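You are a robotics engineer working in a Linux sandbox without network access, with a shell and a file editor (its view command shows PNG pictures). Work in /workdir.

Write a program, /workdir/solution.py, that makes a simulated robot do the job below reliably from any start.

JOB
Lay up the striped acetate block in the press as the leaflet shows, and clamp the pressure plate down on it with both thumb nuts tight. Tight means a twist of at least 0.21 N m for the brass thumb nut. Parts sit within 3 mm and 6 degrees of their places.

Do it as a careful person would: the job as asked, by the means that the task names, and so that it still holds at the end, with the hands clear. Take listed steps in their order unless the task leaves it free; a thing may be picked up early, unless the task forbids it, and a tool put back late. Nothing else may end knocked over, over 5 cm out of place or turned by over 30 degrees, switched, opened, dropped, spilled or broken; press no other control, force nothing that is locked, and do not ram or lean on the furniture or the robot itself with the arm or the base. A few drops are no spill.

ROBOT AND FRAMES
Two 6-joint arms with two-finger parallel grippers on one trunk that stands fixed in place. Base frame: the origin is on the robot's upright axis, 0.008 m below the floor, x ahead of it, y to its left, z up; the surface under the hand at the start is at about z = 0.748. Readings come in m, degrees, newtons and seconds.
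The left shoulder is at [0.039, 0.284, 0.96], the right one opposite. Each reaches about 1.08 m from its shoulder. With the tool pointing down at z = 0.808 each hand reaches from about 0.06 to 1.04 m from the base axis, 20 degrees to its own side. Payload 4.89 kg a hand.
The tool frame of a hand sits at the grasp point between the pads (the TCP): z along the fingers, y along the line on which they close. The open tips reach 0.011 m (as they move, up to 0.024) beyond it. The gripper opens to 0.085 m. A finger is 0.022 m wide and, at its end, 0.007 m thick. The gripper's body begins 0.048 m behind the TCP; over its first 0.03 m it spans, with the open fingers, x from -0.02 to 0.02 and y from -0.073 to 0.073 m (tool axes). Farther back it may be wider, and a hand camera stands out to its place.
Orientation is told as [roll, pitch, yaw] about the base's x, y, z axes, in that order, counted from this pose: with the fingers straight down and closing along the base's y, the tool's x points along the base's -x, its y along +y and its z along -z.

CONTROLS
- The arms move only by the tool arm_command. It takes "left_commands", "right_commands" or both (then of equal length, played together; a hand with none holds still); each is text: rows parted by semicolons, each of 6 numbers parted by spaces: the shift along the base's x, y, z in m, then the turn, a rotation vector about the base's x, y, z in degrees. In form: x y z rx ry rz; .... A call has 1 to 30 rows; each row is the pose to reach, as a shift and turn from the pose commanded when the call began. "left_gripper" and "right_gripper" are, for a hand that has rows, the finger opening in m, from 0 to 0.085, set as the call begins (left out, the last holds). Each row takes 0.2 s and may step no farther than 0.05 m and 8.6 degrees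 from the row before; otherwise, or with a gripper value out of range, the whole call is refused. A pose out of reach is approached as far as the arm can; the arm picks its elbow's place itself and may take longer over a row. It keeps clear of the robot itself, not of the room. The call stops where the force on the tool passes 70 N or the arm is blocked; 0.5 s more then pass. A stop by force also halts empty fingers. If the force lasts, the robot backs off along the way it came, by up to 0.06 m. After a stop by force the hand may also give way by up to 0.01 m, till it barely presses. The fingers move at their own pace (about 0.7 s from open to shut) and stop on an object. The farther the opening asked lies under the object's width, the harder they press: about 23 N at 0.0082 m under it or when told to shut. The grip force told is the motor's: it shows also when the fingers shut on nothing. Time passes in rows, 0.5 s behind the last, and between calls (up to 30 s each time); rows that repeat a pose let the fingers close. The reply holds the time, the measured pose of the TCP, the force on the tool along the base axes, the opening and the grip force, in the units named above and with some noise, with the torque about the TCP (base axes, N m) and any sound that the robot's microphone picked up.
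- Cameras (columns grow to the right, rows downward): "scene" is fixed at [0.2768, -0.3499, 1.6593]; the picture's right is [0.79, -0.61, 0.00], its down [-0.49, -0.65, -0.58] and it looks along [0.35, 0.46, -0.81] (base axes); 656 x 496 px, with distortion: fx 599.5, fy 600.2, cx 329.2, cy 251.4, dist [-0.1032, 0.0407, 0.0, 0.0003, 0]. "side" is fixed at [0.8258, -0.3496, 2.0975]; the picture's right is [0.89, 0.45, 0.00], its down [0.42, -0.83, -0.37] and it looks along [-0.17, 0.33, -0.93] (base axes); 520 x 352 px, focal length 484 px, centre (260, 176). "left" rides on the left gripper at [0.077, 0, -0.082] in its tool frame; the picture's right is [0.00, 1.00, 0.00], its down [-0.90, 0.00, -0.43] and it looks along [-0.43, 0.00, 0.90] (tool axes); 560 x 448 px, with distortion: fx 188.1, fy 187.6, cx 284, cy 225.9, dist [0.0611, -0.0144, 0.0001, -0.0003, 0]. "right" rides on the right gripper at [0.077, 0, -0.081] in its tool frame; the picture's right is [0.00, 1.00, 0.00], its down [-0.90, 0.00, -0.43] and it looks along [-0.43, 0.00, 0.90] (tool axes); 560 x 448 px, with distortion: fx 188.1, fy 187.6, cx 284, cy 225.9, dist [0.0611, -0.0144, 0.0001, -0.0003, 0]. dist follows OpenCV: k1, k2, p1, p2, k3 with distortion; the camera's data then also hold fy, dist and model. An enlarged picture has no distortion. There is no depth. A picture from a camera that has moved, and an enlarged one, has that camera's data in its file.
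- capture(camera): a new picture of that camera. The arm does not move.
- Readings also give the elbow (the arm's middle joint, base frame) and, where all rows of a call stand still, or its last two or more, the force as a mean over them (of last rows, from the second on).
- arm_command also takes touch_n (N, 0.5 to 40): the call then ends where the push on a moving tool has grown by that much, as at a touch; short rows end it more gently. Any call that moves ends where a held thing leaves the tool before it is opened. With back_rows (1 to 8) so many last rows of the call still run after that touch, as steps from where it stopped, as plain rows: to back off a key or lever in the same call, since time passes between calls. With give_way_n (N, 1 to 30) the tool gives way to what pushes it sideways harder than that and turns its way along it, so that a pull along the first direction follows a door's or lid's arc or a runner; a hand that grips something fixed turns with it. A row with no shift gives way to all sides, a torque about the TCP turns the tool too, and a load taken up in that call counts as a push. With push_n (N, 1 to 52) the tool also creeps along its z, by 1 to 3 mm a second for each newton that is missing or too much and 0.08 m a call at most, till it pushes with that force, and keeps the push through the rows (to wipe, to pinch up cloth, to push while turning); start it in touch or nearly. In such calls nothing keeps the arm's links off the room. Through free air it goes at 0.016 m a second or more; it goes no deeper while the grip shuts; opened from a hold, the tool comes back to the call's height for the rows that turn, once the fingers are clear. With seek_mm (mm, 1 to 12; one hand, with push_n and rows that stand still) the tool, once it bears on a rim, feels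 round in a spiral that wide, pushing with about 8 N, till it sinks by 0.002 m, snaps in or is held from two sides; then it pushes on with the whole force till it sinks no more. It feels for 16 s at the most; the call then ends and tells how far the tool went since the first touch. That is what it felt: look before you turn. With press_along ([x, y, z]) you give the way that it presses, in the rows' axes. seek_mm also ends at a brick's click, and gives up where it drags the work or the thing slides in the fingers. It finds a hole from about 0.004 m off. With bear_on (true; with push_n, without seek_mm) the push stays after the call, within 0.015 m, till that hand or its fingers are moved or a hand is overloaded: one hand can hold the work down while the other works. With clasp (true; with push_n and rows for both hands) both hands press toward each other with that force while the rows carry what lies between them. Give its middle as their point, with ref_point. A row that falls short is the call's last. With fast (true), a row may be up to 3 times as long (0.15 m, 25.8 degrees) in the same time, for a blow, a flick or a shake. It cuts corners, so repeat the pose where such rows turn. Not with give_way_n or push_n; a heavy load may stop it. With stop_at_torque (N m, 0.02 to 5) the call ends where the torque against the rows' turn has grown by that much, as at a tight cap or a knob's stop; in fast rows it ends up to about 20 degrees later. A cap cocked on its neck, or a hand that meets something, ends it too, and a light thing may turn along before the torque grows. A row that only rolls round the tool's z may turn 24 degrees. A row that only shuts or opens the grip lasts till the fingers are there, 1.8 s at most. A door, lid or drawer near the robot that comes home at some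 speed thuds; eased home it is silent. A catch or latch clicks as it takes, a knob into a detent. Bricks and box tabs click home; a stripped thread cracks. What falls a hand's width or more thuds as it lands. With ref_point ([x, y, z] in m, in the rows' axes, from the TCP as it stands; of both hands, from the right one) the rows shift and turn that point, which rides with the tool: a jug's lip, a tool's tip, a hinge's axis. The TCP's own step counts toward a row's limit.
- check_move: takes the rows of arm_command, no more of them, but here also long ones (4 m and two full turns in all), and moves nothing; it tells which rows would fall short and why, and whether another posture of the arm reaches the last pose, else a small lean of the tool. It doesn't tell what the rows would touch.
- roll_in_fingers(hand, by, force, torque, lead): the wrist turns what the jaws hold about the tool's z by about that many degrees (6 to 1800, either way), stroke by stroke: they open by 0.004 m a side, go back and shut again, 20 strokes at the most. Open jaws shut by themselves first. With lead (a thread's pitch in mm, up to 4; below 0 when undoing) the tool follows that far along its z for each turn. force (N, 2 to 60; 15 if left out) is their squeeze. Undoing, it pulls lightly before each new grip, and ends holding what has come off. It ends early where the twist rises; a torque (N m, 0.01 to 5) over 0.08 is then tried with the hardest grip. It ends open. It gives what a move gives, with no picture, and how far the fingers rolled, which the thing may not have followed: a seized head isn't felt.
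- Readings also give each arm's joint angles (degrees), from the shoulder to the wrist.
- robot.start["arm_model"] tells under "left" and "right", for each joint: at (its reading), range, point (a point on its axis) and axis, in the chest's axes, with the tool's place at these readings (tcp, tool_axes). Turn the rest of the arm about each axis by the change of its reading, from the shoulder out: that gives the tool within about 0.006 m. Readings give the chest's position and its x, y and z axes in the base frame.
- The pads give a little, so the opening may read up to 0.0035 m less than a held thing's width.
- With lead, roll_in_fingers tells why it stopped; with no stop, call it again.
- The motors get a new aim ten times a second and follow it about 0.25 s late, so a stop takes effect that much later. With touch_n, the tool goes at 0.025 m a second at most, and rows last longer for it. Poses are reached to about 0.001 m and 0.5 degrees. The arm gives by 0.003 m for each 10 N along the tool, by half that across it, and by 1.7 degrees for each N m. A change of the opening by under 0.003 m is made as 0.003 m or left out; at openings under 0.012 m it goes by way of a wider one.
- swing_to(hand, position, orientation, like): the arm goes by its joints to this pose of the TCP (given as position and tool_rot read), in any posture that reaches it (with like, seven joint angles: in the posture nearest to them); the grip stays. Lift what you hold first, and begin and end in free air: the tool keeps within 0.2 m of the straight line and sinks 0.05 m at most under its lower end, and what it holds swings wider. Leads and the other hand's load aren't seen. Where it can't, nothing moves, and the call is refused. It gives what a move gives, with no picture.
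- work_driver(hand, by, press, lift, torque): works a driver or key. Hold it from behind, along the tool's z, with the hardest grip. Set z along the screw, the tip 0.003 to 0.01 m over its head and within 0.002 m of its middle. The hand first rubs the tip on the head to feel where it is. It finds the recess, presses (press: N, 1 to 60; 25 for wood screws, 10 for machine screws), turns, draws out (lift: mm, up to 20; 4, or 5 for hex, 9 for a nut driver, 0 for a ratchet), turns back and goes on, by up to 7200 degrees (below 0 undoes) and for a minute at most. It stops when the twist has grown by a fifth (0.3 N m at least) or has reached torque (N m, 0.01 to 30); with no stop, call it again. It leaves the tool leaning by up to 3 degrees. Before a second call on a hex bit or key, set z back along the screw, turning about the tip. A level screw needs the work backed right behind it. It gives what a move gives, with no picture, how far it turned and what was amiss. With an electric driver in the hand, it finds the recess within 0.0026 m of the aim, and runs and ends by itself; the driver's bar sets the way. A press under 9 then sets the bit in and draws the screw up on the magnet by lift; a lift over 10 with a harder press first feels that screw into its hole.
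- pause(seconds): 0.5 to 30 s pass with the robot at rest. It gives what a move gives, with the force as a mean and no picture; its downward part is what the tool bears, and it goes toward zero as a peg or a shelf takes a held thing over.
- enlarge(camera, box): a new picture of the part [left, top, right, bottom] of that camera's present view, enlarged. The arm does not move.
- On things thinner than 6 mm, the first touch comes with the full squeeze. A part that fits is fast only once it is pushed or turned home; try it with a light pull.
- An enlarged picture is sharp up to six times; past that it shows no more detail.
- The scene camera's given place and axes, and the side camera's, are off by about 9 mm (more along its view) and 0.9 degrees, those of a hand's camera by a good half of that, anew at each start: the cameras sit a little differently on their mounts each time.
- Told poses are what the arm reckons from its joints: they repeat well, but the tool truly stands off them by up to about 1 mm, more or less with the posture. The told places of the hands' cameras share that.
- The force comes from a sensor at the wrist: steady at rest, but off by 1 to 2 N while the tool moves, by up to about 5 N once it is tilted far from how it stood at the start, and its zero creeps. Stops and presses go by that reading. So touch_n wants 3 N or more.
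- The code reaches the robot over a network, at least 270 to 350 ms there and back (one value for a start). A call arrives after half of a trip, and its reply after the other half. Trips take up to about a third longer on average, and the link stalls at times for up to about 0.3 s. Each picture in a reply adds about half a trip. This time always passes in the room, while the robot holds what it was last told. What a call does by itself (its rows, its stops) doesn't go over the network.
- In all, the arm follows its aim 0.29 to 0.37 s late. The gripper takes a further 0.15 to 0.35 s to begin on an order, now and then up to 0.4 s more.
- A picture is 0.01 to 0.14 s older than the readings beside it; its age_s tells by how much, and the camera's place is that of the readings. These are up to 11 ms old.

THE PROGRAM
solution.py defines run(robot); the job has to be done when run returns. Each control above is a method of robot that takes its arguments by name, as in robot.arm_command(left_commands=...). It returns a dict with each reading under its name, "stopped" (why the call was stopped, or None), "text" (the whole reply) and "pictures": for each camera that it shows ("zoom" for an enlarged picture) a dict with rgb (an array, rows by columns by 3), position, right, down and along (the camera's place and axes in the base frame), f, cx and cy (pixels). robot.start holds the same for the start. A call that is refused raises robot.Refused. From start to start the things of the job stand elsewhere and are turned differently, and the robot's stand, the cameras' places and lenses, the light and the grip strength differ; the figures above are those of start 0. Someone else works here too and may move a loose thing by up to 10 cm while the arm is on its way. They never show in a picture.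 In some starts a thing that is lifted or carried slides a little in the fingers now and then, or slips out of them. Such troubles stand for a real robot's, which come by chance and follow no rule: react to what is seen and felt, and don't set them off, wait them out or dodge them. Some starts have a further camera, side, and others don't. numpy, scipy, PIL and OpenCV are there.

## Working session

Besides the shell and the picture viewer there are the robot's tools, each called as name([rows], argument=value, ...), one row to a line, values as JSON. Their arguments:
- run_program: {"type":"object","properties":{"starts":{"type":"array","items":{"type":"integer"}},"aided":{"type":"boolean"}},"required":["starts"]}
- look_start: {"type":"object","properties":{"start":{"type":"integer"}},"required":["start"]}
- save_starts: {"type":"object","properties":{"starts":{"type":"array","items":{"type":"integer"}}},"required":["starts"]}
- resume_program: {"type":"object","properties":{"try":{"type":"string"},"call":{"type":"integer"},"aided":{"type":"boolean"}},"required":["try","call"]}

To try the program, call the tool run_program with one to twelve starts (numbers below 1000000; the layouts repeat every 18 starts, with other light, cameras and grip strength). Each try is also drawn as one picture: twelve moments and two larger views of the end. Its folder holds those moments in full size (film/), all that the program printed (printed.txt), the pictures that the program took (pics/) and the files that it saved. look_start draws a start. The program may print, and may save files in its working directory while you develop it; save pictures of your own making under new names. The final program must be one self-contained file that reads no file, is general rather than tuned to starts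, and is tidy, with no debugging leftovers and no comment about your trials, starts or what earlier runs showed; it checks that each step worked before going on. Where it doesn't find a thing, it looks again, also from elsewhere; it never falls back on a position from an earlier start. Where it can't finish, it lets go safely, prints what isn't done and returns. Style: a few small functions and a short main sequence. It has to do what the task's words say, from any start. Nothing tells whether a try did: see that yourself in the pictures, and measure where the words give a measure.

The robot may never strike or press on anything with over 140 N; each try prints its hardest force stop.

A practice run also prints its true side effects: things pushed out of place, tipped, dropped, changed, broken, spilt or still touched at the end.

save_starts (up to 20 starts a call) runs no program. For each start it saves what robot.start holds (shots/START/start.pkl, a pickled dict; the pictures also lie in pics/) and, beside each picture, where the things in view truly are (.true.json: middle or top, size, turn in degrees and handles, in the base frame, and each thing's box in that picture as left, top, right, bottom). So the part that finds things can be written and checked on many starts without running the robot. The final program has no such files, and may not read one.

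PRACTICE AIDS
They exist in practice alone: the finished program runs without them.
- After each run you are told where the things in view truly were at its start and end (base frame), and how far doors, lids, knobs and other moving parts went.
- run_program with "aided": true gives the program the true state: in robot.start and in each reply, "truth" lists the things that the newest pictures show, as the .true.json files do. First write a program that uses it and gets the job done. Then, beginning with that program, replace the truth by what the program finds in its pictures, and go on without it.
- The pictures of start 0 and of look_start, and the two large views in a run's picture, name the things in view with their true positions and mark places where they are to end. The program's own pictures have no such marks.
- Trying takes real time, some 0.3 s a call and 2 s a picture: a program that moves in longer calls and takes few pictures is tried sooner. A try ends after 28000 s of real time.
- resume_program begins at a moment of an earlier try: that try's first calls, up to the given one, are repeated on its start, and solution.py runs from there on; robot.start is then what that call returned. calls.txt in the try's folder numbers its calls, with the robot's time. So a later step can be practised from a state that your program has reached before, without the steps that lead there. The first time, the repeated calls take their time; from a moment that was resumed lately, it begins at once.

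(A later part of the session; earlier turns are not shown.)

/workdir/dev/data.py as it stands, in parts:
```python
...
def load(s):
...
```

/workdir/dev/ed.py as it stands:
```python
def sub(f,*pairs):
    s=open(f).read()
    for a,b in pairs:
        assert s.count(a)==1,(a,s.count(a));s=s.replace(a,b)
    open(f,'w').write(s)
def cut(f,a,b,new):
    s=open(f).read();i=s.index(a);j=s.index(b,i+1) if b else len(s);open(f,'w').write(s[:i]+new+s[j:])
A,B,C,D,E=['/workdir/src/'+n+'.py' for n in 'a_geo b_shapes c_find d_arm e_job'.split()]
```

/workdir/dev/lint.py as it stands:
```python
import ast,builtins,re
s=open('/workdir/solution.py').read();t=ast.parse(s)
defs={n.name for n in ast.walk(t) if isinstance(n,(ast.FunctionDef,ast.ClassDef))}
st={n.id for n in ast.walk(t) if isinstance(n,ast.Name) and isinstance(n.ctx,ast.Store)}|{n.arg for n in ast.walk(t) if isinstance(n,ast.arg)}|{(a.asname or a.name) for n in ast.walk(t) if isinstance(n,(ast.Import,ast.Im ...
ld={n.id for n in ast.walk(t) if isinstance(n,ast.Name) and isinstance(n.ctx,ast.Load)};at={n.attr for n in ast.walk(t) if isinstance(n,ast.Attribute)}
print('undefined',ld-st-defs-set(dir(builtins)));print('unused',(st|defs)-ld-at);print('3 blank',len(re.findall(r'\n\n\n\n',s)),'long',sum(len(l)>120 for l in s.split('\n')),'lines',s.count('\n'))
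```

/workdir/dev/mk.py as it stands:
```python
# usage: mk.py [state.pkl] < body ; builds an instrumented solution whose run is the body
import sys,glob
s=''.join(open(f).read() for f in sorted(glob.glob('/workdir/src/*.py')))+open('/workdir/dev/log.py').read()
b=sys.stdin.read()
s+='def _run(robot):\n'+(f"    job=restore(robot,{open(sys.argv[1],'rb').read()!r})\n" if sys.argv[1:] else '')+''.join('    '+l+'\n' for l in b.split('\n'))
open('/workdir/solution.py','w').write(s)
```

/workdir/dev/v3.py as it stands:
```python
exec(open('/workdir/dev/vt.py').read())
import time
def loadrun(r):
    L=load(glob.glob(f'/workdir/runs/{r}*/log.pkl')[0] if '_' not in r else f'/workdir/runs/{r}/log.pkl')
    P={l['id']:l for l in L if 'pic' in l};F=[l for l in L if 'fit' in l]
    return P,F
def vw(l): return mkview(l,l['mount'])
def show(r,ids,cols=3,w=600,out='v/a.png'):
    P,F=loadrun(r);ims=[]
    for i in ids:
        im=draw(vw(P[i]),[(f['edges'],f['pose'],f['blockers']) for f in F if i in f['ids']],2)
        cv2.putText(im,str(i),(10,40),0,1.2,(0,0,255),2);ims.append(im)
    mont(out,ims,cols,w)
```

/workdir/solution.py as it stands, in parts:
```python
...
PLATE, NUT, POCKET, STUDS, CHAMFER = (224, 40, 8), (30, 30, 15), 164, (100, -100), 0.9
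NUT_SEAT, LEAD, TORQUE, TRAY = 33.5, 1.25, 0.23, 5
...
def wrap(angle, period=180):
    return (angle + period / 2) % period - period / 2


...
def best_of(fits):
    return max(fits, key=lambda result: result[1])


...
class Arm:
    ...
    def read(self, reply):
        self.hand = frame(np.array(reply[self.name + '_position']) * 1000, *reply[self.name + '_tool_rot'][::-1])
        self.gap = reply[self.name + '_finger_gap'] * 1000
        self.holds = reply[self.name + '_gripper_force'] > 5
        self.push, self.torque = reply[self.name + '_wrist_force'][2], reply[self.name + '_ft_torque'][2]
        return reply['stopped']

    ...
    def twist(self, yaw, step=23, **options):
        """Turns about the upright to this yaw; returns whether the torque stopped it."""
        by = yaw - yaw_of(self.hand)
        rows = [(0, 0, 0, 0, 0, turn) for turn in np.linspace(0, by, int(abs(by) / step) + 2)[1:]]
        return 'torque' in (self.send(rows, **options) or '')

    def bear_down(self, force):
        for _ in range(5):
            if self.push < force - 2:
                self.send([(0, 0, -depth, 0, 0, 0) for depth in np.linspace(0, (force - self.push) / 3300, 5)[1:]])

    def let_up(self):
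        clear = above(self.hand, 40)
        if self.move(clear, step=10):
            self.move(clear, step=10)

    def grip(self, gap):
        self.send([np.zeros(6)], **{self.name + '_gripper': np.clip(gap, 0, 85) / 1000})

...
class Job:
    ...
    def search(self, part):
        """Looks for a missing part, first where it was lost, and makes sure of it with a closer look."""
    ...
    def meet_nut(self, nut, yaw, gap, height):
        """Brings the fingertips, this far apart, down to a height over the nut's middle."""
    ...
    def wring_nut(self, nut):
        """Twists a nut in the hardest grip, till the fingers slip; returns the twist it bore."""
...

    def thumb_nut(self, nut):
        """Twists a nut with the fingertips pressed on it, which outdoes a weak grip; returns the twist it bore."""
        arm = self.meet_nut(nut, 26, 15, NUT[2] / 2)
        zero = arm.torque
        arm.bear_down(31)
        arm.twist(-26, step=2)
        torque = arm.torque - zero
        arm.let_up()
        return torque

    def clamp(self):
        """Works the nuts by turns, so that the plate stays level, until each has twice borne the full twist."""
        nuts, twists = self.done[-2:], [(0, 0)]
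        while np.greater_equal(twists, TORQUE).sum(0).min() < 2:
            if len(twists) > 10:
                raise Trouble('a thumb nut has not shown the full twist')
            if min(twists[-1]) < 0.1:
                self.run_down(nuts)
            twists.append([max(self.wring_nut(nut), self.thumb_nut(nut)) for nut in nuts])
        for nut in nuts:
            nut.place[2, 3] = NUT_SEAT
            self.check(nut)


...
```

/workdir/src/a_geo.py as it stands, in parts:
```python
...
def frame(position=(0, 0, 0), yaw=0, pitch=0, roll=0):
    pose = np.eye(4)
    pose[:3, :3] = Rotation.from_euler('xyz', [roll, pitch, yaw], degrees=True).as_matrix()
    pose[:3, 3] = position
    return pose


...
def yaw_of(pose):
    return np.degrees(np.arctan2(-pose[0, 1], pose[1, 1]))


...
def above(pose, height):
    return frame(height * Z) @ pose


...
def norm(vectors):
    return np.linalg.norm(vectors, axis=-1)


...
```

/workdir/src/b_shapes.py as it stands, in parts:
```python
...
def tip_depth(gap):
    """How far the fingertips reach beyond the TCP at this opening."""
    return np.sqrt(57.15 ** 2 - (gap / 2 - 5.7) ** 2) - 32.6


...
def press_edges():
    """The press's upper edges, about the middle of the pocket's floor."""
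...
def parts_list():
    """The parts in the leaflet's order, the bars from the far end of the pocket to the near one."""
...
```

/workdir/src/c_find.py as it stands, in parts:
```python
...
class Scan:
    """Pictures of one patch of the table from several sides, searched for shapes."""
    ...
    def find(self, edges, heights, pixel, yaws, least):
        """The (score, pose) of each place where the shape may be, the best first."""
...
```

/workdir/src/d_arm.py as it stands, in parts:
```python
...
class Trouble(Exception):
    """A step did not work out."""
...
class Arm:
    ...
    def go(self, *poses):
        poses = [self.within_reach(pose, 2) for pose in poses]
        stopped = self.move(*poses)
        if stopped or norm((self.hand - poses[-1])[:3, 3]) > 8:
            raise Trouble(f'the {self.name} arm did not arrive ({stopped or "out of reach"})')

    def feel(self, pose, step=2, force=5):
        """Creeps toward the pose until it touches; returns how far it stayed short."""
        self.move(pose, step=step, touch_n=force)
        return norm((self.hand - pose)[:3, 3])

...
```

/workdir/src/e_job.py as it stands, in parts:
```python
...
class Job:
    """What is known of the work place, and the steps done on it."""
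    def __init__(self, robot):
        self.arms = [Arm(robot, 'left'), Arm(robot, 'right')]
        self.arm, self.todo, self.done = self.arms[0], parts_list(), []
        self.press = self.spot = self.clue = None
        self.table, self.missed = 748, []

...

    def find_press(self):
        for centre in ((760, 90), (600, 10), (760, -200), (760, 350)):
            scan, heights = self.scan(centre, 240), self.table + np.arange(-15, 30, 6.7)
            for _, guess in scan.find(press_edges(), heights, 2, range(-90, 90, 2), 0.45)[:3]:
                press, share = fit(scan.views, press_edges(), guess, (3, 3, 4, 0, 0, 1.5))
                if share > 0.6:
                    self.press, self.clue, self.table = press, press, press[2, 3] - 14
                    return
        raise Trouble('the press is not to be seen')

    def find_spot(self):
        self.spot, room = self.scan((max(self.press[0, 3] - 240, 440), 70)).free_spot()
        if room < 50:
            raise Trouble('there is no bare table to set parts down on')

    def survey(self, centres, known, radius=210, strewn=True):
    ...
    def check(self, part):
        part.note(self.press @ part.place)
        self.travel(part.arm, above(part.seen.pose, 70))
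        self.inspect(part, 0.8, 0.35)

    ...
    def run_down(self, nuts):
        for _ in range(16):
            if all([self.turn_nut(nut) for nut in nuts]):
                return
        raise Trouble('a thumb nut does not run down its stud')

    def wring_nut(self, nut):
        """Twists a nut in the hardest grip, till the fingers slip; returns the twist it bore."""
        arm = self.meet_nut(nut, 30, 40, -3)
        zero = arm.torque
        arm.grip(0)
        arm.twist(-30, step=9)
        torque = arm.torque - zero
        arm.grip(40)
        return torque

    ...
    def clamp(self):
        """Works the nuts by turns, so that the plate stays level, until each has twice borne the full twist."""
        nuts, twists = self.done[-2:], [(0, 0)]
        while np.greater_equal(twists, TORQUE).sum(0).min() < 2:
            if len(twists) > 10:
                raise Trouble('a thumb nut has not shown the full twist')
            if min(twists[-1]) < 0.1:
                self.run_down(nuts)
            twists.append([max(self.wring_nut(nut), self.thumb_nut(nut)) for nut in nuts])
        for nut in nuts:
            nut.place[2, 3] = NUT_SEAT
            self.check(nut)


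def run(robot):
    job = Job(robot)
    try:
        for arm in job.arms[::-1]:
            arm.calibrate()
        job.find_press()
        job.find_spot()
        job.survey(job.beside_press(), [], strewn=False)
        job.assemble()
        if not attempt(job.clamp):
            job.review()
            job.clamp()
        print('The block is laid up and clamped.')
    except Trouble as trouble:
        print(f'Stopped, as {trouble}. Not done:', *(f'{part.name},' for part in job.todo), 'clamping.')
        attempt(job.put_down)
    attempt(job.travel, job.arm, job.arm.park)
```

```bash
cd /workdir && cat > /tmp/e.py <<'EOF'
exec(open('/workdir/dev/ed.py').read())
cut(E,"    def thumb_nut","    def clamp",
'''    def thumb_nut(self, nut, gap, force):
        """Twists a nut with the fingertips pressed on it, which outdoes a weak grip; returns the twist it bore."""
        arm = self.meet_nut(nut, 20, gap, NUT[2] / 2)
        zero = arm.torque
        arm.bear_down(force)
        arm.twist(-20, step=2)
        torque = arm.torque - zero
        arm.let_up()
        arm.grip(40)
        return torque

    def tighten(self, nut):
        """By the rim, by the top, and if need be with shut fingers, which bear a harder push; returns the twist."""
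        torque = max(self.wring_nut(nut), self.thumb_nut(nut, 15, 31))
        return torque if torque >= TORQUE else max(torque, self.thumb_nut(nut, 0, 48))

''')
sub(E,("[max(self.wring_nut(nut), self.thumb_nut(nut)) for nut in nuts]","[self.tighten(nut) for nut in nuts]"),
("len(twists) > 10","len(twists) > 8"))
EOF
python /tmp/e.py && cat src/*.py > solution.py && cp solution.py final_049.py && python dev/lint.py && python -c "import solution"
```

```text
undefined {'refusal', 'trouble'}
unused {'_', 'run', '__init__'}
3 blank 0 long 0 lines 929
```

run_program(starts=[218,219,220,221,222,223])

```text
start 218: the program ran to its end; ended at 1503 s after 710 calls; force stops 0; side effects: none; picture: runs/049_start218/film.png
truly, at the start (base frame, m): acetate press middle [0.741, -0.029, 0.762], turned 33.0 degrees; black acetate bar middle [0.604, -0.377, 0.749], turned -98.0 degrees; cream acetate bar middle [0.69, 0.209, 0.749], turned -118.0 degrees; brown acetate bar middle [0.684, -0.385, 0.749], turned -94.0 degrees; orange acetate bar middle [0.751, 0.264, 0.749], turned -98.0 degrees; teal acetate bar middle [0.676, 0.318, 0.749], turned -96.0 degrees; red acetate bar middle [0.755, -0.232, 0.749], turned -109.0 degrees; yellow acetate bar middle [0.658, 0.135, 0.749], turned -98.0 degrees; red acetate bar middle [0.672, 0.272, 0.749], turned -96.0 degrees; teal acetate bar middle [0.673, -0.238, 0.749], turned 56.0 degrees; orange acetate bar middle [0.764, 0.201, 0.749], turned 125.0 degrees; brown acetate bar middle [0.751, 0.129, 0.749], turned 122.0 degrees; cream acetate bar middle [0.595, -0.277, 0.749], turned -19.0 degrees; black acetate bar middle [0.587, -0.153, 0.744], turned -3.0 degrees; pressure plate middle [0.831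, 0.21, 0.754], turned -96.0 degrees; brass thumb nut middle [0.779, -0.295, 0.748], turned -96.0 degrees
truly, at the end (base frame, m): acetate press middle [0.741, -0.029, 0.762], turned 33.0 degrees; black acetate bar middle [0.804, 0.012, 0.758], turned -147.0 degrees; cream acetate bar middle [0.793, 0.005, 0.758], turned -147.0 degrees; brown acetate bar middle [0.783, -0.001, 0.758], turned -147.0 degrees; orange acetate bar middle [0.773, -0.008, 0.758], turned -147.0 degrees; teal acetate bar middle [0.763, -0.015, 0.758], turned -147.0 degrees; red acetate bar middle [0.753, -0.021, 0.758], turned -147.0 degrees; yellow acetate bar middle [0.742, -0.029, 0.758], turned -147.0 degrees; red acetate bar middle [0.73, -0.037, 0.758], turned -147.0 degrees; teal acetate bar middle [0.72, -0.043, 0.758], turned 33.0 degrees; orange acetate bar middle [0.711, -0.049, 0.758], turned -147.0 degrees; brown acetate bar middle [0.699, -0.056, 0.758], turned -147.0 degrees; cream acetate bar middle [0.69, -0.063, 0.758], turned 33.0 degrees; black acetate bar middle [0.679, -0.069, 0.758], turned 33.0 degrees; pressure plate middle [0.741, -0.029, 0.771], turned -147.0 degrees; brass thumb nut middle [0.657, -0.084, 0.782], turned -171.0 degrees
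Mishap: the fingers missed the orange bar.
Mishap: the left arm did not arrive (stopped in row 4 (left hand): the held thing left the tool; the commanded pose is now the measured one).
Mishap: the left arm did not arrive (stopped in row 5 (left hand): the held thing left the tool; the commanded pose is now the measured one).
The block is laid up and clamped.

start 219: the program ran to its end; ended at 1316 s after 640 calls; force stops 0; side effects: none; picture: runs/049_start219/film.png
truly, at the start (base frame, m): acetate press middle [0.685, 0.106, 0.773], turned -40.0 degrees; black acetate bar middle [0.581, -0.209, 0.76], turned -96.0 degrees; cream acetate bar middle [0.596, 0.391, 0.76], turned -91.0 degrees; brown acetate bar middle [0.661, -0.213, 0.76], turned -92.0 degrees; orange acetate bar middle [0.677, 0.436, 0.76], turned -93.0 degrees; teal acetate bar middle [0.597, 0.483, 0.76], turned -91.0 degrees; red acetate bar middle [0.571, -0.053, 0.76], turned -71.0 degrees; yellow acetate bar middle [0.686, 0.291, 0.76], turned -128.0 degrees; red acetate bar middle [0.597, 0.437, 0.76], turned -91.0 degrees; teal acetate bar middle [0.668, -0.094, 0.76], turned -92.0 degrees; orange acetate bar middle [0.665, 0.386, 0.76], turned 94.0 degrees; brown acetate bar middle [0.596, 0.345, 0.76], turned -91.0 degrees; cream acetate bar middle [0.669, -0.056, 0.76], turned -124.0 degrees; black acetate bar middle [0.645, -0.142, 0.76], turned 161.0 degrees; pressure plate middle [0.761, 0.389, 0.765], turned -91.0 degrees; brass thumb nut middle [0.752, -0.119, 0.758], turned -94.0 degrees
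truly, at the end (base frame, m): acetate press middle [0.685, 0.106, 0.773], turned -40.0 degrees; black acetate bar middle [0.742, 0.057, 0.769], turned 140.0 degrees; cream acetate bar middle [0.732, 0.065, 0.769], turned 140.0 degrees; brown acetate bar middle [0.723, 0.073, 0.769], turned 140.0 degrees; orange acetate bar middle [0.713, 0.081, 0.769], turned 140.0 degrees; teal acetate bar middle [0.705, 0.088, 0.769], turned 140.0 degrees; red acetate bar middle [0.675, 0.114, 0.769], turned -40.0 degrees; yellow acetate bar middle [0.685, 0.105, 0.769], turned 140.0 degrees; red acetate bar middle [0.696, 0.096, 0.769], turned 140.0 degrees; teal acetate bar middle [0.666, 0.122, 0.769], turned 140.0 degrees; orange acetate bar middle [0.657, 0.129, 0.769], turned 140.0 degrees; brown acetate bar middle [0.647, 0.138, 0.769], turned 140.0 degrees; cream acetate bar middle [0.638, 0.145, 0.769], turned 140.0 degrees; black acetate bar middle [0.628, 0.154, 0.769], turned 140.0 degrees; pressure plate middle [0.685, 0.106, 0.782], turned -40.0 degrees; brass thumb nut middle [0.608, 0.17, 0.793], turned -164.0 degrees
Mishap: the left arm did not arrive (stopped in row 4 (left hand): the held thing left the tool; the commanded pose is now the measured one).
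The block is laid up and clamped.

start 220: the program ran to its end; ended at 2917 s after 1501 calls; force stops 0; side effects: none; picture: runs/049_start220/film.png
truly, at the start (base frame, m): acetate press middle [0.782, -0.033, 0.776], turned -20.0 degrees; black acetate bar middle [0.728, -0.378, 0.763], turned -97.0 degrees; cream acetate bar middle [0.787, 0.219, 0.763], turned -97.0 degrees; brown acetate bar middle [0.808, -0.385, 0.763], turned -93.0 degrees; orange acetate bar middle [0.872, 0.254, 0.763], turned -99.0 degrees; teal acetate bar middle [0.799, 0.31, 0.763], turned -97.0 degrees; red acetate bar middle [0.78, -0.322, 0.763], turned 124.0 degrees; yellow acetate bar middle [0.79, 0.164, 0.763], turned 126.0 degrees; red acetate bar middle [0.793, 0.264, 0.763], turned -97.0 degrees; teal acetate bar middle [0.844, -0.163, 0.758], turned 117.0 degrees; orange acetate bar middle [0.859, 0.095, 0.763], turned 80.0 degrees; brown acetate bar middle [0.858, 0.212, 0.763], turned -83.0 degrees; cream acetate bar middle [0.801, -0.238, 0.763], turned -159.0 degrees; black acetate bar middle [0.855, -0.334, 0.763], turned -18.0 degrees; pressure plate middle [0.951, 0.198, 0.768], turned -97.0 degrees; brass thumb nut middle [0.902, -0.293, 0.761], turned -95.0 degrees
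truly, at the end (base frame, m): acetate press middle [0.784, -0.033, 0.776], turned -20.0 degrees; black acetate bar middle [0.854, -0.059, 0.772], turned 160.0 degrees; cream acetate bar middle [0.843, -0.055, 0.772], turned 160.0 degrees; brown acetate bar middle [0.738, -0.016, 0.772], turned 160.0 degrees; orange acetate bar middle [0.819, -0.047, 0.772], turned 160.0 degrees; teal acetate bar middle [0.761, -0.024, 0.772], turned 160.0 degrees; red acetate bar middle [0.771, -0.029, 0.772], turned 160.0 degrees; yellow acetate bar middle [0.785, -0.033, 0.772], turned 160.0 degrees; red acetate bar middle [0.798, -0.038, 0.772], turned 160.0 degrees; teal acetate bar middle [0.809, -0.042, 0.772], turned 160.0 degrees; orange acetate bar middle [0.75, -0.021, 0.772], turned -20.0 degrees; brown acetate bar middle [0.831, -0.051, 0.772], turned -20.0 degrees; cream acetate bar middle [0.726, -0.012, 0.772], turned 160.0 degrees; black acetate bar middle [0.715, -0.008, 0.772], turned -20.0 degrees; pressure plate middle [0.783, -0.033, 0.785], turned 160.0 degrees; brass thumb nut middle [0.877, -0.068, 0.796], turned -81.0 degrees
Mishap: a thumb nut has not shown the full twist.
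Mishap: the press is not to be seen.
Stopped, as a thumb nut has not shown the full twist. Not done: clamping.

start 221: the program ran to its end; ended at 1266 s after 653 calls; force stops 0; side effects: none; picture: runs/049_start221/film.png
truly, at the start (base frame, m): acetate press middle [0.783, 0.156, 0.771], turned -81.0 degrees; black acetate bar middle [0.776, -0.185, 0.758], turned -86.0 degrees; cream acetate bar middle [0.684, 0.251, 0.753], turned 105.0 degrees; brown acetate bar middle [0.856, -0.176, 0.758], turned -82.0 degrees; orange acetate bar middle [0.78, 0.472, 0.758], turned -89.0 degrees; teal acetate bar middle [0.697, 0.513, 0.758], turned -87.0 degrees; red acetate bar middle [0.802, -0.047, 0.758], turned -86.0 degrees; yellow acetate bar middle [0.708, 0.329, 0.758], turned -89.0 degrees; red acetate bar middle [0.7, 0.467, 0.758], turned -87.0 degrees; teal acetate bar middle [0.874, -0.058, 0.758], turned -70.0 degrees; orange acetate bar middle [0.777, 0.354, 0.758], turned -104.0 degrees; brown acetate bar middle [0.867, 0.262, 0.753], turned 32.0 degrees; cream acetate bar middle [0.734, -0.118, 0.758], turned -167.0 degrees; black acetate bar middle [0.866, -0.11, 0.758], turned -113.0 degrees; pressure plate middle [0.867, 0.43, 0.763], turned -87.0 degrees; brass thumb nut middle [0.93, -0.068, 0.757], turned -84.0 degrees
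truly, at the end (base frame, m): acetate press middle [0.783, 0.156, 0.771], turned -81.0 degrees; black acetate bar middle [0.771, 0.23, 0.767], turned -81.0 degrees; cream acetate bar middle [0.793, 0.094, 0.767], turned 99.0 degrees; brown acetate bar middle [0.791, 0.106, 0.767], turned -81.0 degrees; orange acetate bar middle [0.777, 0.192, 0.767], turned -81.0 degrees; teal acetate bar middle [0.787, 0.13, 0.767], turned -81.0 degrees; red acetate bar middle [0.786, 0.142, 0.767], turned -81.0 degrees; yellow acetate bar middle [0.783, 0.155, 0.767], turned -81.0 degrees; red acetate bar middle [0.781, 0.169, 0.767], turned -81.0 degrees; teal acetate bar middle [0.779, 0.181, 0.767], turned -81.0 degrees; orange acetate bar middle [0.789, 0.119, 0.767], turned 99.0 degrees; brown acetate bar middle [0.775, 0.205, 0.767], turned -81.0 degrees; cream acetate bar middle [0.774, 0.217, 0.767], turned 99.0 degrees; black acetate bar middle [0.794, 0.082, 0.767], turned 99.0 degrees; pressure plate middle [0.783, 0.156, 0.78], turned -81.0 degrees; brass thumb nut middle [0.799, 0.058, 0.792], turned 138.0 degrees
The block is laid up and clamped.

start 222: the program ran to its end; ended at 1515 s after 743 calls; force stops 0; side effects: none; picture: runs/049_start222/film.png
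truly, at the start (base frame, m): acetate press middle [0.828, 0.115, 0.76], turned 127.0 degrees; black acetate bar middle [0.734, -0.235, 0.747], turned -90.0 degrees; cream acetate bar middle [0.781, 0.302, 0.747], turned 98.0 degrees; brown acetate bar middle [0.814, -0.233, 0.747], turned -86.0 degrees; orange acetate bar middle [0.793, 0.423, 0.747], turned -89.0 degrees; teal acetate bar middle [0.711, 0.465, 0.747], turned -87.0 degrees; red acetate bar middle [0.81, -0.076, 0.747], turned -115.0 degrees; yellow acetate bar middle [0.708, 0.3, 0.747], turned -165.0 degrees; red acetate bar middle [0.713, 0.419, 0.747], turned -87.0 degrees; teal acetate bar middle [0.81, -0.113, 0.747], turned -86.0 degrees; orange acetate bar middle [0.797, 0.331, 0.747], turned -89.0 degrees; brown acetate bar middle [0.804, 0.384, 0.747], turned 85.0 degrees; cream acetate bar middle [0.768, -0.155, 0.747], turned 53.0 degrees; black acetate bar middle [0.822, -0.17, 0.747], turned -18.0 degrees; pressure plate middle [0.88, 0.381, 0.752], turned -87.0 degrees; brass thumb nut middle [0.896, -0.13, 0.746], turned -88.0 degrees
truly, at the end (base frame, m): acetate press middle [0.828, 0.114, 0.76], turned 127.0 degrees; black acetate bar middle [0.874, 0.055, 0.756], turned 127.0 degrees; cream acetate bar middle [0.866, 0.064, 0.756], turned -53.0 degrees; brown acetate bar middle [0.799, 0.154, 0.756], turned -53.0 degrees; orange acetate bar middle [0.806, 0.143, 0.756], turned -53.0 degrees; teal acetate bar middle [0.844, 0.093, 0.756], turned -53.0 degrees; red acetate bar middle [0.838, 0.103, 0.756], turned -53.0 degrees; yellow acetate bar middle [0.829, 0.114, 0.756], turned 127.0 degrees; red acetate bar middle [0.821, 0.125, 0.756], turned -53.0 degrees; teal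 acetate bar middle [0.814, 0.134, 0.756], turned -53.0 degrees; orange acetate bar middle [0.851, 0.084, 0.756], turned -53.0 degrees; brown acetate bar middle [0.859, 0.074, 0.756], turned -53.0 degrees; cream acetate bar middle [0.791, 0.163, 0.756], turned -53.0 degrees; black acetate bar middle [0.784, 0.173, 0.756], turned -53.0 degrees; pressure plate middle [0.829, 0.114, 0.769], turned -53.0 degrees; brass thumb nut middle [0.768, 0.194, 0.781], turned -163.0 degrees
Mishap: the left arm did not arrive (stopped in row 13 (left hand): the held thing left the tool; the commanded pose is now the measured one).
The block is laid up and clamped.

start 223: the program ran to its end; ended at 1216 s after 605 calls; force stops 0; side effects: none; picture: runs/049_start223/film.png
truly, at the start (base frame, m): acetate press middle [0.677, 0.068, 0.764], turned -91.0 degrees; black acetate bar middle [0.612, -0.275, 0.751], turned -93.0 degrees; cream acetate bar middle [0.725, 0.322, 0.751], turned 97.0 degrees; brown acetate bar middle [0.692, -0.277, 0.751], turned -89.0 degrees; orange acetate bar middle [0.718, 0.367, 0.751], turned -94.0 degrees; teal acetate bar middle [0.64, 0.417, 0.751], turned -92.0 degrees; red acetate bar middle [0.619, -0.192, 0.751], turned 152.0 degrees; yellow acetate bar middle [0.615, 0.231, 0.751], turned 118.0 degrees; red acetate bar middle [0.638, 0.371, 0.751], turned -92.0 degrees; teal acetate bar middle [0.725, -0.111, 0.751], turned -76.0 degrees; orange acetate bar middle [0.7, 0.246, 0.751], turned -29.0 degrees; brown acetate bar middle [0.634, 0.279, 0.751], turned -92.0 degrees; cream acetate bar middle [0.753, -0.053, 0.746], turned 136.0 degrees; black acetate bar middle [0.693, -0.217, 0.751], turned -93.0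 degrees; pressure plate middle [0.801, 0.318, 0.756], turned -92.0 degrees; brass thumb nut middle [0.779, -0.178, 0.749], turned -91.0 degrees
truly, at the end (base frame, m): acetate press middle [0.677, 0.068, 0.764], turned -91.0 degrees; black acetate bar middle [0.676, -0.007, 0.76], turned 90.0 degrees; cream acetate bar middle [0.678, 0.129, 0.759], turned 90.0 degrees; brown acetate bar middle [0.676, 0.017, 0.76], turned -90.0 degrees; orange acetate bar middle [0.677, 0.03, 0.759], turned 90.0 degrees; teal acetate bar middle [0.676, 0.041, 0.759], turned 90.0 degrees; red acetate bar middle [0.676, 0.053, 0.759], turned 90.0 degrees; yellow acetate bar middle [0.677, 0.067, 0.759], turned 90.0 degrees; red acetate bar middle [0.677, 0.081, 0.759], turned 90.0 degrees; teal acetate bar middle [0.677, 0.092, 0.759], turned -90.0 degrees; orange acetate bar middle [0.677, 0.104, 0.759], turned -90.0 degrees; brown acetate bar middle [0.677, 0.117, 0.759], turned 90.0 degrees; cream acetate bar middle [0.677, 0.005, 0.76], turned 90.0 degrees; black acetate bar middle [0.677, 0.142, 0.759], turned 90.0 degrees; pressure plate middle [0.676, 0.067, 0.772], turned 89.0 degrees; brass thumb nut middle [0.676, -0.032, 0.784], turned -143.0 degrees
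The block is laid up and clamped.
```

```bash
cd /workdir; python - 220 <<'EOF'
import sys
L=[l.split() for l in open(f'runs/049_start{sys.argv[1]}/calls.txt') if l[0].isdigit()]
t=[float(l[1]) for l in L];last=[i for i,l in enumerate(L[:700]) if l[3]=='enlarge'][-1]
d=[0]+[round(b-a,1) for a,b in zip(t,t[1:])]
k=next(i for i in range(last+40,len(d)) if d[i]>4.8)
print(sys.argv[1],last,' '.join(f'{L[i][0]}:{d[i]}' for i in range(k-20,k+4)))
print(*[L[i][0] for i in range(k,1000) if d[i]>4.8])
EOF
```

```text
220 390 529:1.8 530:1.6 531:3.0 532:1.5 533:2.4 534:1.4 535:1.2 536:1.8 537:1.6 538:2.4 539:1.6 540:1.6 541:1.8 542:1.5 543:1.2 544:1.8 545:1.8 546:1.8 547:1.8 548:1.8 549:5.2 550:1.9 551:1.9 552:1.6
549 562 581 600 613 631 643 662 675 694 707 726 739 759 771 790 803 822 834 853 866 884 896 915 928 947 959 978 997
```

```bash
cd /workdir && cat >> dev/pre204.txt <<'EOF'
def gen(k,top=True,gap=15,F=31,step=2,y=0,by=15,pitch=0,roll=0,hh=-3,lim=None):
    nut=job.done[-2+k];job.meet_nut(nut,y+by,*((gap,7.5+3*bool(pitch)) if top else (40,hh)))
    if pitch or roll:
        c=frame((6*np.sign(pitch)*top,0,-tip_depth(gap if top else 30)))
        arm.go(arm.hand@frame(c[2,3]*Z)@frame(0,0,pitch,roll)@np.linalg.inv(c))
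        if top: arm.feel(above(arm.hand,-4))
    z=arm.torque;arm.bear_down(F) if top else arm.grip(0)
    kw=dict(ref_point=list((nut.seen.pose-arm.hand)[:3,3]*(.001,.001,0))) if pitch else {}
    if lim: kw['stop_at_torque']=lim
    s=arm.twist(y-by,step,**kw)
    o=f'T{100*(arm.torque-z):.0f} '+(f'{arm.push:.0f}N g{arm.gap:.0f} d{norm((arm.hand-nut.seen.pose)[:2,3]):.0f}' if top else '')+(f'{s}{y+by-yaw_of(arm.hand):.0f}' if lim else '')
    arm.let_up() if top else arm.grip(40)
    return o
def ser(n,**kw):
    arm.grip(40);print('RES',*(f'{a}={b}' for a,b in kw.items()),'|',' | '.join(gen(i%2,**kw) for i in range(n)),yaw()[:2])
EOF
(cat dev/pre204.txt; cat <<'EOF'
print('RES',yaw())
ser(2,top=0,step=9,by=30)
ser(4,top=0,step=23,by=45)
ser(2,top=0,lim=.23)
ser(2,top=0,step=9,by=30,roll=4)
ser(2,top=0,step=9,by=30,hh=2)
ser(2)
ser(3,step=20,by=29)
ser(3,y=90,step=4)
ser(3,y=-50,step=4)
ser(3,pitch=8,step=4)
ser(2,top=0,lim=.26)
EOF
) | python dev/mk.py && python -c "import solution"
```

```text
(no output)
```

resume_program(try="049_start220", call=540, aided=true)

```text
start 220: the program ran to its end; ended at 1521 s after 280 calls; force stops 0; side effects: none; picture: runs/050_start220/film.png
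truly, at the start (base frame, m): acetate press middle [0.782, -0.033, 0.776], turned -20.0 degrees; black acetate bar middle [0.728, -0.378, 0.763], turned -97.0 degrees; cream acetate bar middle [0.787, 0.219, 0.763], turned -97.0 degrees; brown acetate bar middle [0.808, -0.385, 0.763], turned -93.0 degrees; orange acetate bar middle [0.872, 0.254, 0.763], turned -99.0 degrees; teal acetate bar middle [0.799, 0.31, 0.763], turned -97.0 degrees; red acetate bar middle [0.78, -0.322, 0.763], turned 124.0 degrees; yellow acetate bar middle [0.79, 0.164, 0.763], turned 126.0 degrees; red acetate bar middle [0.793, 0.264, 0.763], turned -97.0 degrees; teal acetate bar middle [0.844, -0.163, 0.758], turned 117.0 degrees; orange acetate bar middle [0.859, 0.095, 0.763], turned 80.0 degrees; brown acetate bar middle [0.858, 0.212, 0.763], turned -83.0 degrees; cream acetate bar middle [0.801, -0.238, 0.763], turned -159.0 degrees; black acetate bar middle [0.855, -0.334, 0.763], turned -18.0 degrees; pressure plate middle [0.951, 0.198, 0.768], turned -97.0 degrees; brass thumb nut middle [0.902, -0.293, 0.761], turned -95.0 degrees
truly, at the end (base frame, m): acetate press middle [0.782, -0.034, 0.776], turned -20.0 degrees; black acetate bar middle [0.853, -0.06, 0.772], turned 160.0 degrees; cream acetate bar middle [0.841, -0.055, 0.772], turned 160.0 degrees; brown acetate bar middle [0.736, -0.017, 0.772], turned 160.0 degrees; orange acetate bar middle [0.818, -0.047, 0.772], turned 160.0 degrees; teal acetate bar middle [0.759, -0.025, 0.772], turned 160.0 degrees; red acetate bar middle [0.77, -0.03, 0.772], turned 160.0 degrees; yellow acetate bar middle [0.783, -0.034, 0.772], turned 160.0 degrees; red acetate bar middle [0.796, -0.039, 0.772], turned 160.0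 degrees; teal acetate bar middle [0.807, -0.043, 0.772], turned 160.0 degrees; orange acetate bar middle [0.748, -0.022, 0.772], turned -20.0 degrees; brown acetate bar middle [0.83, -0.052, 0.772], turned -20.0 degrees; cream acetate bar middle [0.725, -0.013, 0.772], turned 160.0 degrees; black acetate bar middle [0.713, -0.008, 0.772], turned -20.0 degrees; pressure plate middle [0.782, -0.034, 0.785], turned 160.0 degrees; brass thumb nut middle [0.876, -0.068, 0.796], turned -79.0 degrees
```

```bash
cd /workdir && cp final_049.py solution.py; grep "RES\|END\|Error\|Trouble" $(ls -d runs/* | tail -1)/out.txt | cut -c1-200 | tail -40; grep -m1 gripper $(ls -d runs/* | tail -1)/out.txt
```

```text
RES right belief-true [ 0.8 -0.8 94.7] ['brass thumb nut']
RES [-77]
RES top=0 step=9 by=30 | T14  | T27  [-78]
RES top=0 step=23 by=45 | T24  | T27  | T21  | T28  [-78]
RES top=0 lim=0.23 | T-26 True1 | T-16 True0 [-78]
RES top=0 step=9 by=30 roll=4 | T14  | T20  [-78]
RES top=0 step=9 by=30 hh=2 | T17  | T18  [-78]
RES | T18 27N g15 d4 | T29 29N g15 d2 [-78]
RES step=20 by=29 | T22 27N g15 d3 | T34 29N g16 d3 | T28 28N g15 d3 [-79]
RES y=90 step=4 | T33 32N g16 d3 | T25 29N g16 d3 | T35 30N g16 d3 [-79]
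RES y=-50 step=4 | T2 0N g14 d3 | T15 29N g15 d3 | T13 29N g15 d4 [-79]
RES pitch=8 step=4 | T15 29N g16 d3 | T13 30N g15 d2 | T10 29N g15 d4 [-79]
RES top=0 lim=0.26 | T-17 True0 | T-30 True3 [-79]
END real 1035
   #10 r {'gripper': 0.0} [875.7 -68.7 817.   -0.1   0.3  30.1] F [-2.7, 0.3, -1.1] T -0.04 gap 29.9 37.8 
```

```bash
cd /workdir && cat > /tmp/e.py <<'EOF'
exec(open('/workdir/dev/ed.py').read())
cut(E,"    def wring_nut","        for nut in nuts:\n            nut.place",
'''    def wring_nut(self, nut, yaw):
        """Twists a nut in the hardest grip, till the fingers slip; returns the twist it bore."""
        arm = self.meet_nut(nut, yaw, 40, -3)
        zero = arm.torque
        arm.grip(0)
        arm.twist(yaw - 66)
        torque = arm.torque - zero
        arm.grip(40)
        return torque

    def thumb_nut(self, nut, yaw, gap, force):
        """Twists a nut with the fingertips pressed on it, which outdoes a weak grip; returns the twist it bore."""
        arm = self.meet_nut(nut, yaw, gap, NUT[2] / 2)
        zero = arm.torque
        arm.bear_down(force)
        arm.twist(yaw - 52, step=18)
        torque = arm.torque - zero
        arm.let_up()
        arm.grip(40)
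        return torque

    def tighten(self, nut, yaw):
        """By the rim, by the top, and if need be with shut fingers, which bear a harder push; returns the twist."""
        torque = max(self.wring_nut(nut, yaw), self.thumb_nut(nut, yaw, 15, 31))
        return torque if torque >= TORQUE else max(torque, self.thumb_nut(nut, yaw, 0, 48))

    def clamp(self):
        """Works the nuts by turns, so that the plate stays level, until each has twice borne the full twist."""
        nuts, twists = self.done[-2:], [(0, 0)]
        for yaw in range(115, 20, -15):
            if min(twists[-1]) < 0.1:
                self.run_down(nuts)
            twists.append([self.tighten(nut, yaw) for nut in nuts])
            if np.greater_equal(twists, TORQUE).sum(0).min() >= 2:
                break
        else:
            raise Trouble('a thumb nut has not shown the full twist')
''')
sub(E,("""            self.check(nut)
""","""            self.check(nut)
        print('The block is laid up and clamped; the nuts bore {:.2f} and {:.2f} N m.'.format(*np.max(twists, axis=0)))
"""),("""        print('The block is laid up and clamped.')
""",""))
EOF
python /tmp/e.py; ls runs/049_start220/pics | grep png | sed -n '1,8p' | tr '\n' ' '; ls runs/049_start220/pics | grep png | tail -13 | tr '\n' ' '; cat runs/049_start220/pics/$(ls runs/049_start220/pics | grep json | tail -1) | tr -d ' \n' | cut -c1-400
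```

```text
000_left.png 000_right.png 000_scene.png 000_side.png 005_zoom.png 008_zoom.png 013_zoom.png 018_zoom.png 381_zoom.png 383_zoom.png 391_zoom.png 395_zoom.png 399_zoom.png 405_zoom.png 407_zoom.png 415_zoom.png 418_zoom.png 422_zoom.png 428_zoom.png 430_zoom.png 438_zoom.png {"position":[0.6146,0.0268,0.9541],"right":[0.3464,0.938,-0.0008],"down":[0.8439,-0.3112,0.437],"along":[0.4097,-0.1521,-0.8994],"f":932.0,"cx":319.0,"cy":236.8,"age_s":0.044}
```

```bash
cd /workdir && cat > /tmp/e.py <<'EOF'
exec(open('/workdir/dev/ed.py').read())
cut(E,"    def find_press","    def find_spot",
'''    def find_press(self):
        """Looks for the press by the edges that its contents leave free; its far end stays the far end."""
        yaws, edges = yaw_of(self.press) + np.arange(-90, 90, 2), press_edges()
        free = edges[(abs(edges[:, 0, :2]) > (86, 30)).any(1)] if self.done else edges
        for centre in ((760, 90), (600, 10), (760, -200), (760, 350)):
            scan, heights = self.scan(centre, 240), self.table + np.arange(-15, 30, 6.7)
            for _, guess in scan.find(free, heights, 2, yaws, 0.3 if self.done else 0.45)[:3]:
                contents = [(guess @ part.place, part.size + 1) for part in self.done]
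                press, share = fit(scan.views, edges, guess, (3, 3, 4, 0, 0, 1.5), contents)
                if share > 0.6:
                    self.press, self.clue, self.table = press, press, press[2, 3] - 14
                    return
        raise Trouble('the press is not to be seen')

''')
sub(E,("self.press = self.spot = self.clue = None","self.press, self.spot, self.clue = frame(), None, None"))
EOF
python /tmp/e.py; cat > dev/t_press.py <<'EOF'
exec(open('/workdir/dev/v3.py').read())
import re
f0=fit
def fit(*a):
    p,q=f0(*a);Q.append(round(q,2));return p,q
for f in sorted(glob.glob('runs/0[2-4]*/out.txt')):
    L=open(f).read();r=f[5:-8];ms=re.findall(r'review #(\d+)',L)
    if not ms: continue
    P,F=loadrun(r);S=sorted(int(x.split('state')[1][:-4]) for x in glob.glob(f'runs/{r}/state*.pkl'))
    for n in map(int,ms[:2]):
        V=[vw(p) for p in P.values() if p['n']>n][:3];s=pickle.load(open(f'runs/{r}/state{max(x for x in S if x<=n)}.pkl','rb'))
        job=Job.__new__(Job);vars(job).update(s['st']);job.done=parts_list()[:s['n']];old=job.press;Q=[]
        for p,pl in zip(job.done,s.get('places',[])): p.place=pl
        it=iter([V]);job.scan=lambda c,r:Scan(next(it),np.r_[c[:2],job.table])
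        try: job.find_press();d=np.linalg.inv(old)@job.press;o=(d[:3,3].round(1),round(yaw_of(d),1))
        except StopIteration: o=('not found',)
        print(r,n,s['n'],*map(float,Q),*o)
EOF
time timeout 500 python dev/t_press.py
```

```text
023_start9 99 13 0.58 0.83 [ 0.6  1.  -0.7] 0.1
024_start10 106 0 0.92 [0.1 0.1 0.4] 0.0
024_start10 835 13 0.88 [ 0.4  0.3 -0.5] -0.0
024_start6 230 3 0.91 [-0.2 -1.  -1. ] -0.2
024_start7 346 3 0.92 [-0.3 -1.   0. ] 0.1
024_start7 453 4 0.91 [-0.5 -0.9  0.1] 0.0
024_start8 209 2 0.95 [ 0.6 -0.3 -0.3] -0.1
024_start8 515 1 0.96 [ 0.1 -0.   0.1] -0.0
029_start15 1043 12 0.84 [ 0.3 -0.8 -1.2] 0.0
029_start15 1155 12 0.58 0.8 [ 0.3 -0.6 -1. ] 0.0
029_start3 889 12 0.94 [-0.9 -0.1 -0.2] -0.1
029_start3 1007 12 0.96 [-0.1 -0.   0. ] -0.0
039_start111 1501 16 0.93 [-2.2 -0.3  1.1] 0.0
045_start206 799 16 0.93 [-1.1  0.2  1. ] 0.1
real	0m38.626s
user	0m35.100s
sys	0m4.418s
```

```bash
cd /workdir && cat > /tmp/e.py <<'EOF'
exec(open('/workdir/dev/ed.py').read())
cut(E,"    def find_press","    def find_spot",
'''    def find_press(self):
        """Looks for the press by the edges that its contents leave free; its far end stays the far end."""
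        yaws, edges = yaw_of(self.press) + np.arange(-90, 90, 2), press_edges()
        free, least = (edges[(abs(edges[:, 0, :2]) > (86, 30)).any(1)], 0.3) if self.done else (edges, 0.45)
        for centre in ((760, 90), (600, 10), (760, -200), (760, 350)):
            scan, fits = self.scan(centre, 240), [(None, 0)]
            for _, guess in scan.find(free, self.table + np.arange(-15, 30, 6.7), 2, yaws, least)[:3]:
                contents = [(guess @ part.place, part.size + 1) for part in self.done]
                fits.append(fit(scan.views, edges, guess, (3, 3, 4, 0, 0, 1.5), contents))
            press, share = best_of(fits)
            if share > 0.6:
                self.press, self.clue, self.table = press, press, press[2, 3] - 14
                return
        raise Trouble('the press is not to be seen')

''')
EOF
python /tmp/e.py; python dev/t_press.py | awk '{$2="";print}' | cut -c5- ; cat > dev/t_press0.py <<'EOF'
exec(open('/workdir/dev/v3.py').read())
import re
D=[]
for f in sorted(glob.glob('runs/0[2-4]*/out.txt')):
    L=open(f).read();r=f[5:-8];m=re.search(r'find_press #(\d+)',L);b=re.search(r'bring #(\d+)',L)
    if not m or not b or int(m[1])>int(b[1]): continue
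    P,F=loadrun(r);V=[vw(p) for p in [p for p in P.values() if p['n']>int(m[1])][:3]];old=pickle.load(open(f'runs/{r}/state{b[1]}.pkl','rb'))['st']['press']
    job=Job.__new__(Job);job.press,job.table,job.done=frame(),748,[];job.scan=lambda c,r:Scan(V,np.r_[c[:2],job.table])
    job.find_press();d=np.linalg.inv(old)@job.press;D.append((norm(d[:3,3]),abs(wrap(yaw_of(d)))))
print(len(D),'first finds; largest change',np.max(D,0).round(2))
EOF
timeout 500 python dev/t_press0.py; cat src/*.py > solution.py && cp solution.py final_051.py && python dev/lint.py && python -c "import solution"; sed -n '/^def run/,$p' solution.py
```

```text
start9  13 0.58 0.83 0.53 [ 0.6 1. -0.7] 0.1
start10  0 0.92 0.92 0.92 [0.1 0.1 0.4] 0.0
start10  13 0.88 0.85 0.84 [ 0.4 0.3 -0.5] -0.0
start6  3 0.91 0.92 0.55 [-0.2 -1. -0.9] -0.2
start7  3 0.92 0.92 0.46 [-0.4 -1. 0. ] 0.1
start7  4 0.91 0.91 0.52 [-0.5 -0.9 0.1] -0.0
start8  2 0.95 0.96 0.95 [ 0.6 -0.2 -0.3] -0.1
start8  1 0.96 0.96 0.7 [ 0.1 -0. 0.1] 0.0
start15  12 0.84 0.58 0.57 [ 0.3 -0.8 -1.2] 0.0
start15  12 0.58 0.8 0.59 [ 0.3 -0.6 -1. ] 0.0
start3  12 0.94 0.94 0.48 [-0.9 -0.1 -0.1] -0.1
start3  12 0.96 0.96 0.51 [-0.1 -0.1 0.1] -0.0
start111  16 0.93 0.89 0.66 [-2.2 -0.3 1.1] 0.0
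start206  16 0.93 0.76 0.93 [-1.1 0.2 1. ] 0.1
undefined {'trouble', 'refusal'}
unused {'__init__', 'run', '_'}
3 blank 0 long 0 lines 936
def run(robot):
    job = Job(robot)
    try:
        for arm in job.arms[::-1]:
            arm.calibrate()
        job.find_press()
        job.find_spot()
        job.survey(job.beside_press(), [], strewn=False)
        job.assemble()
        if not attempt(job.clamp):
            job.review()
            job.clamp()
    except Trouble as trouble:
        print(f'Stopped, as {trouble}. Not done:', *(f'{part.name},' for part in job.todo), 'clamping.')
        attempt(job.put_down)
    attempt(job.travel, job.arm, job.arm.park)Traceback (most recent call last):
  File "/workdir/dev/t_press0.py", line 7, in <module>
    P,F=loadrun(r);V=[vw(p) for p in [p for p in P.values() if p['n']>int(m[1])][:3]];old=pickle.load(open(f'runs/{r}/state{b[1]}.pkl','rb'))['st']['press']
                                                                                          ~~~~~~~~~~~^^^^^^^^^^^^^^^^^^^^^^^^^^^^^^^^^^^^^^^^
EOFError: Ran out of input
```

```bash
cd /workdir && sed -i "s/int(m\[1\])>int(b\[1\]): continue/int(m[1])>int(b[1]) or not open(f'runs\/{r}\/state{b[1]}.pkl','rb').read(): continue/" dev/t_press0.py && timeout 550 python dev/t_press0.py; cmp solution.py final_051.py && echo same
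```

```text
40 first finds; largest change [0.15 0.03]
same
```

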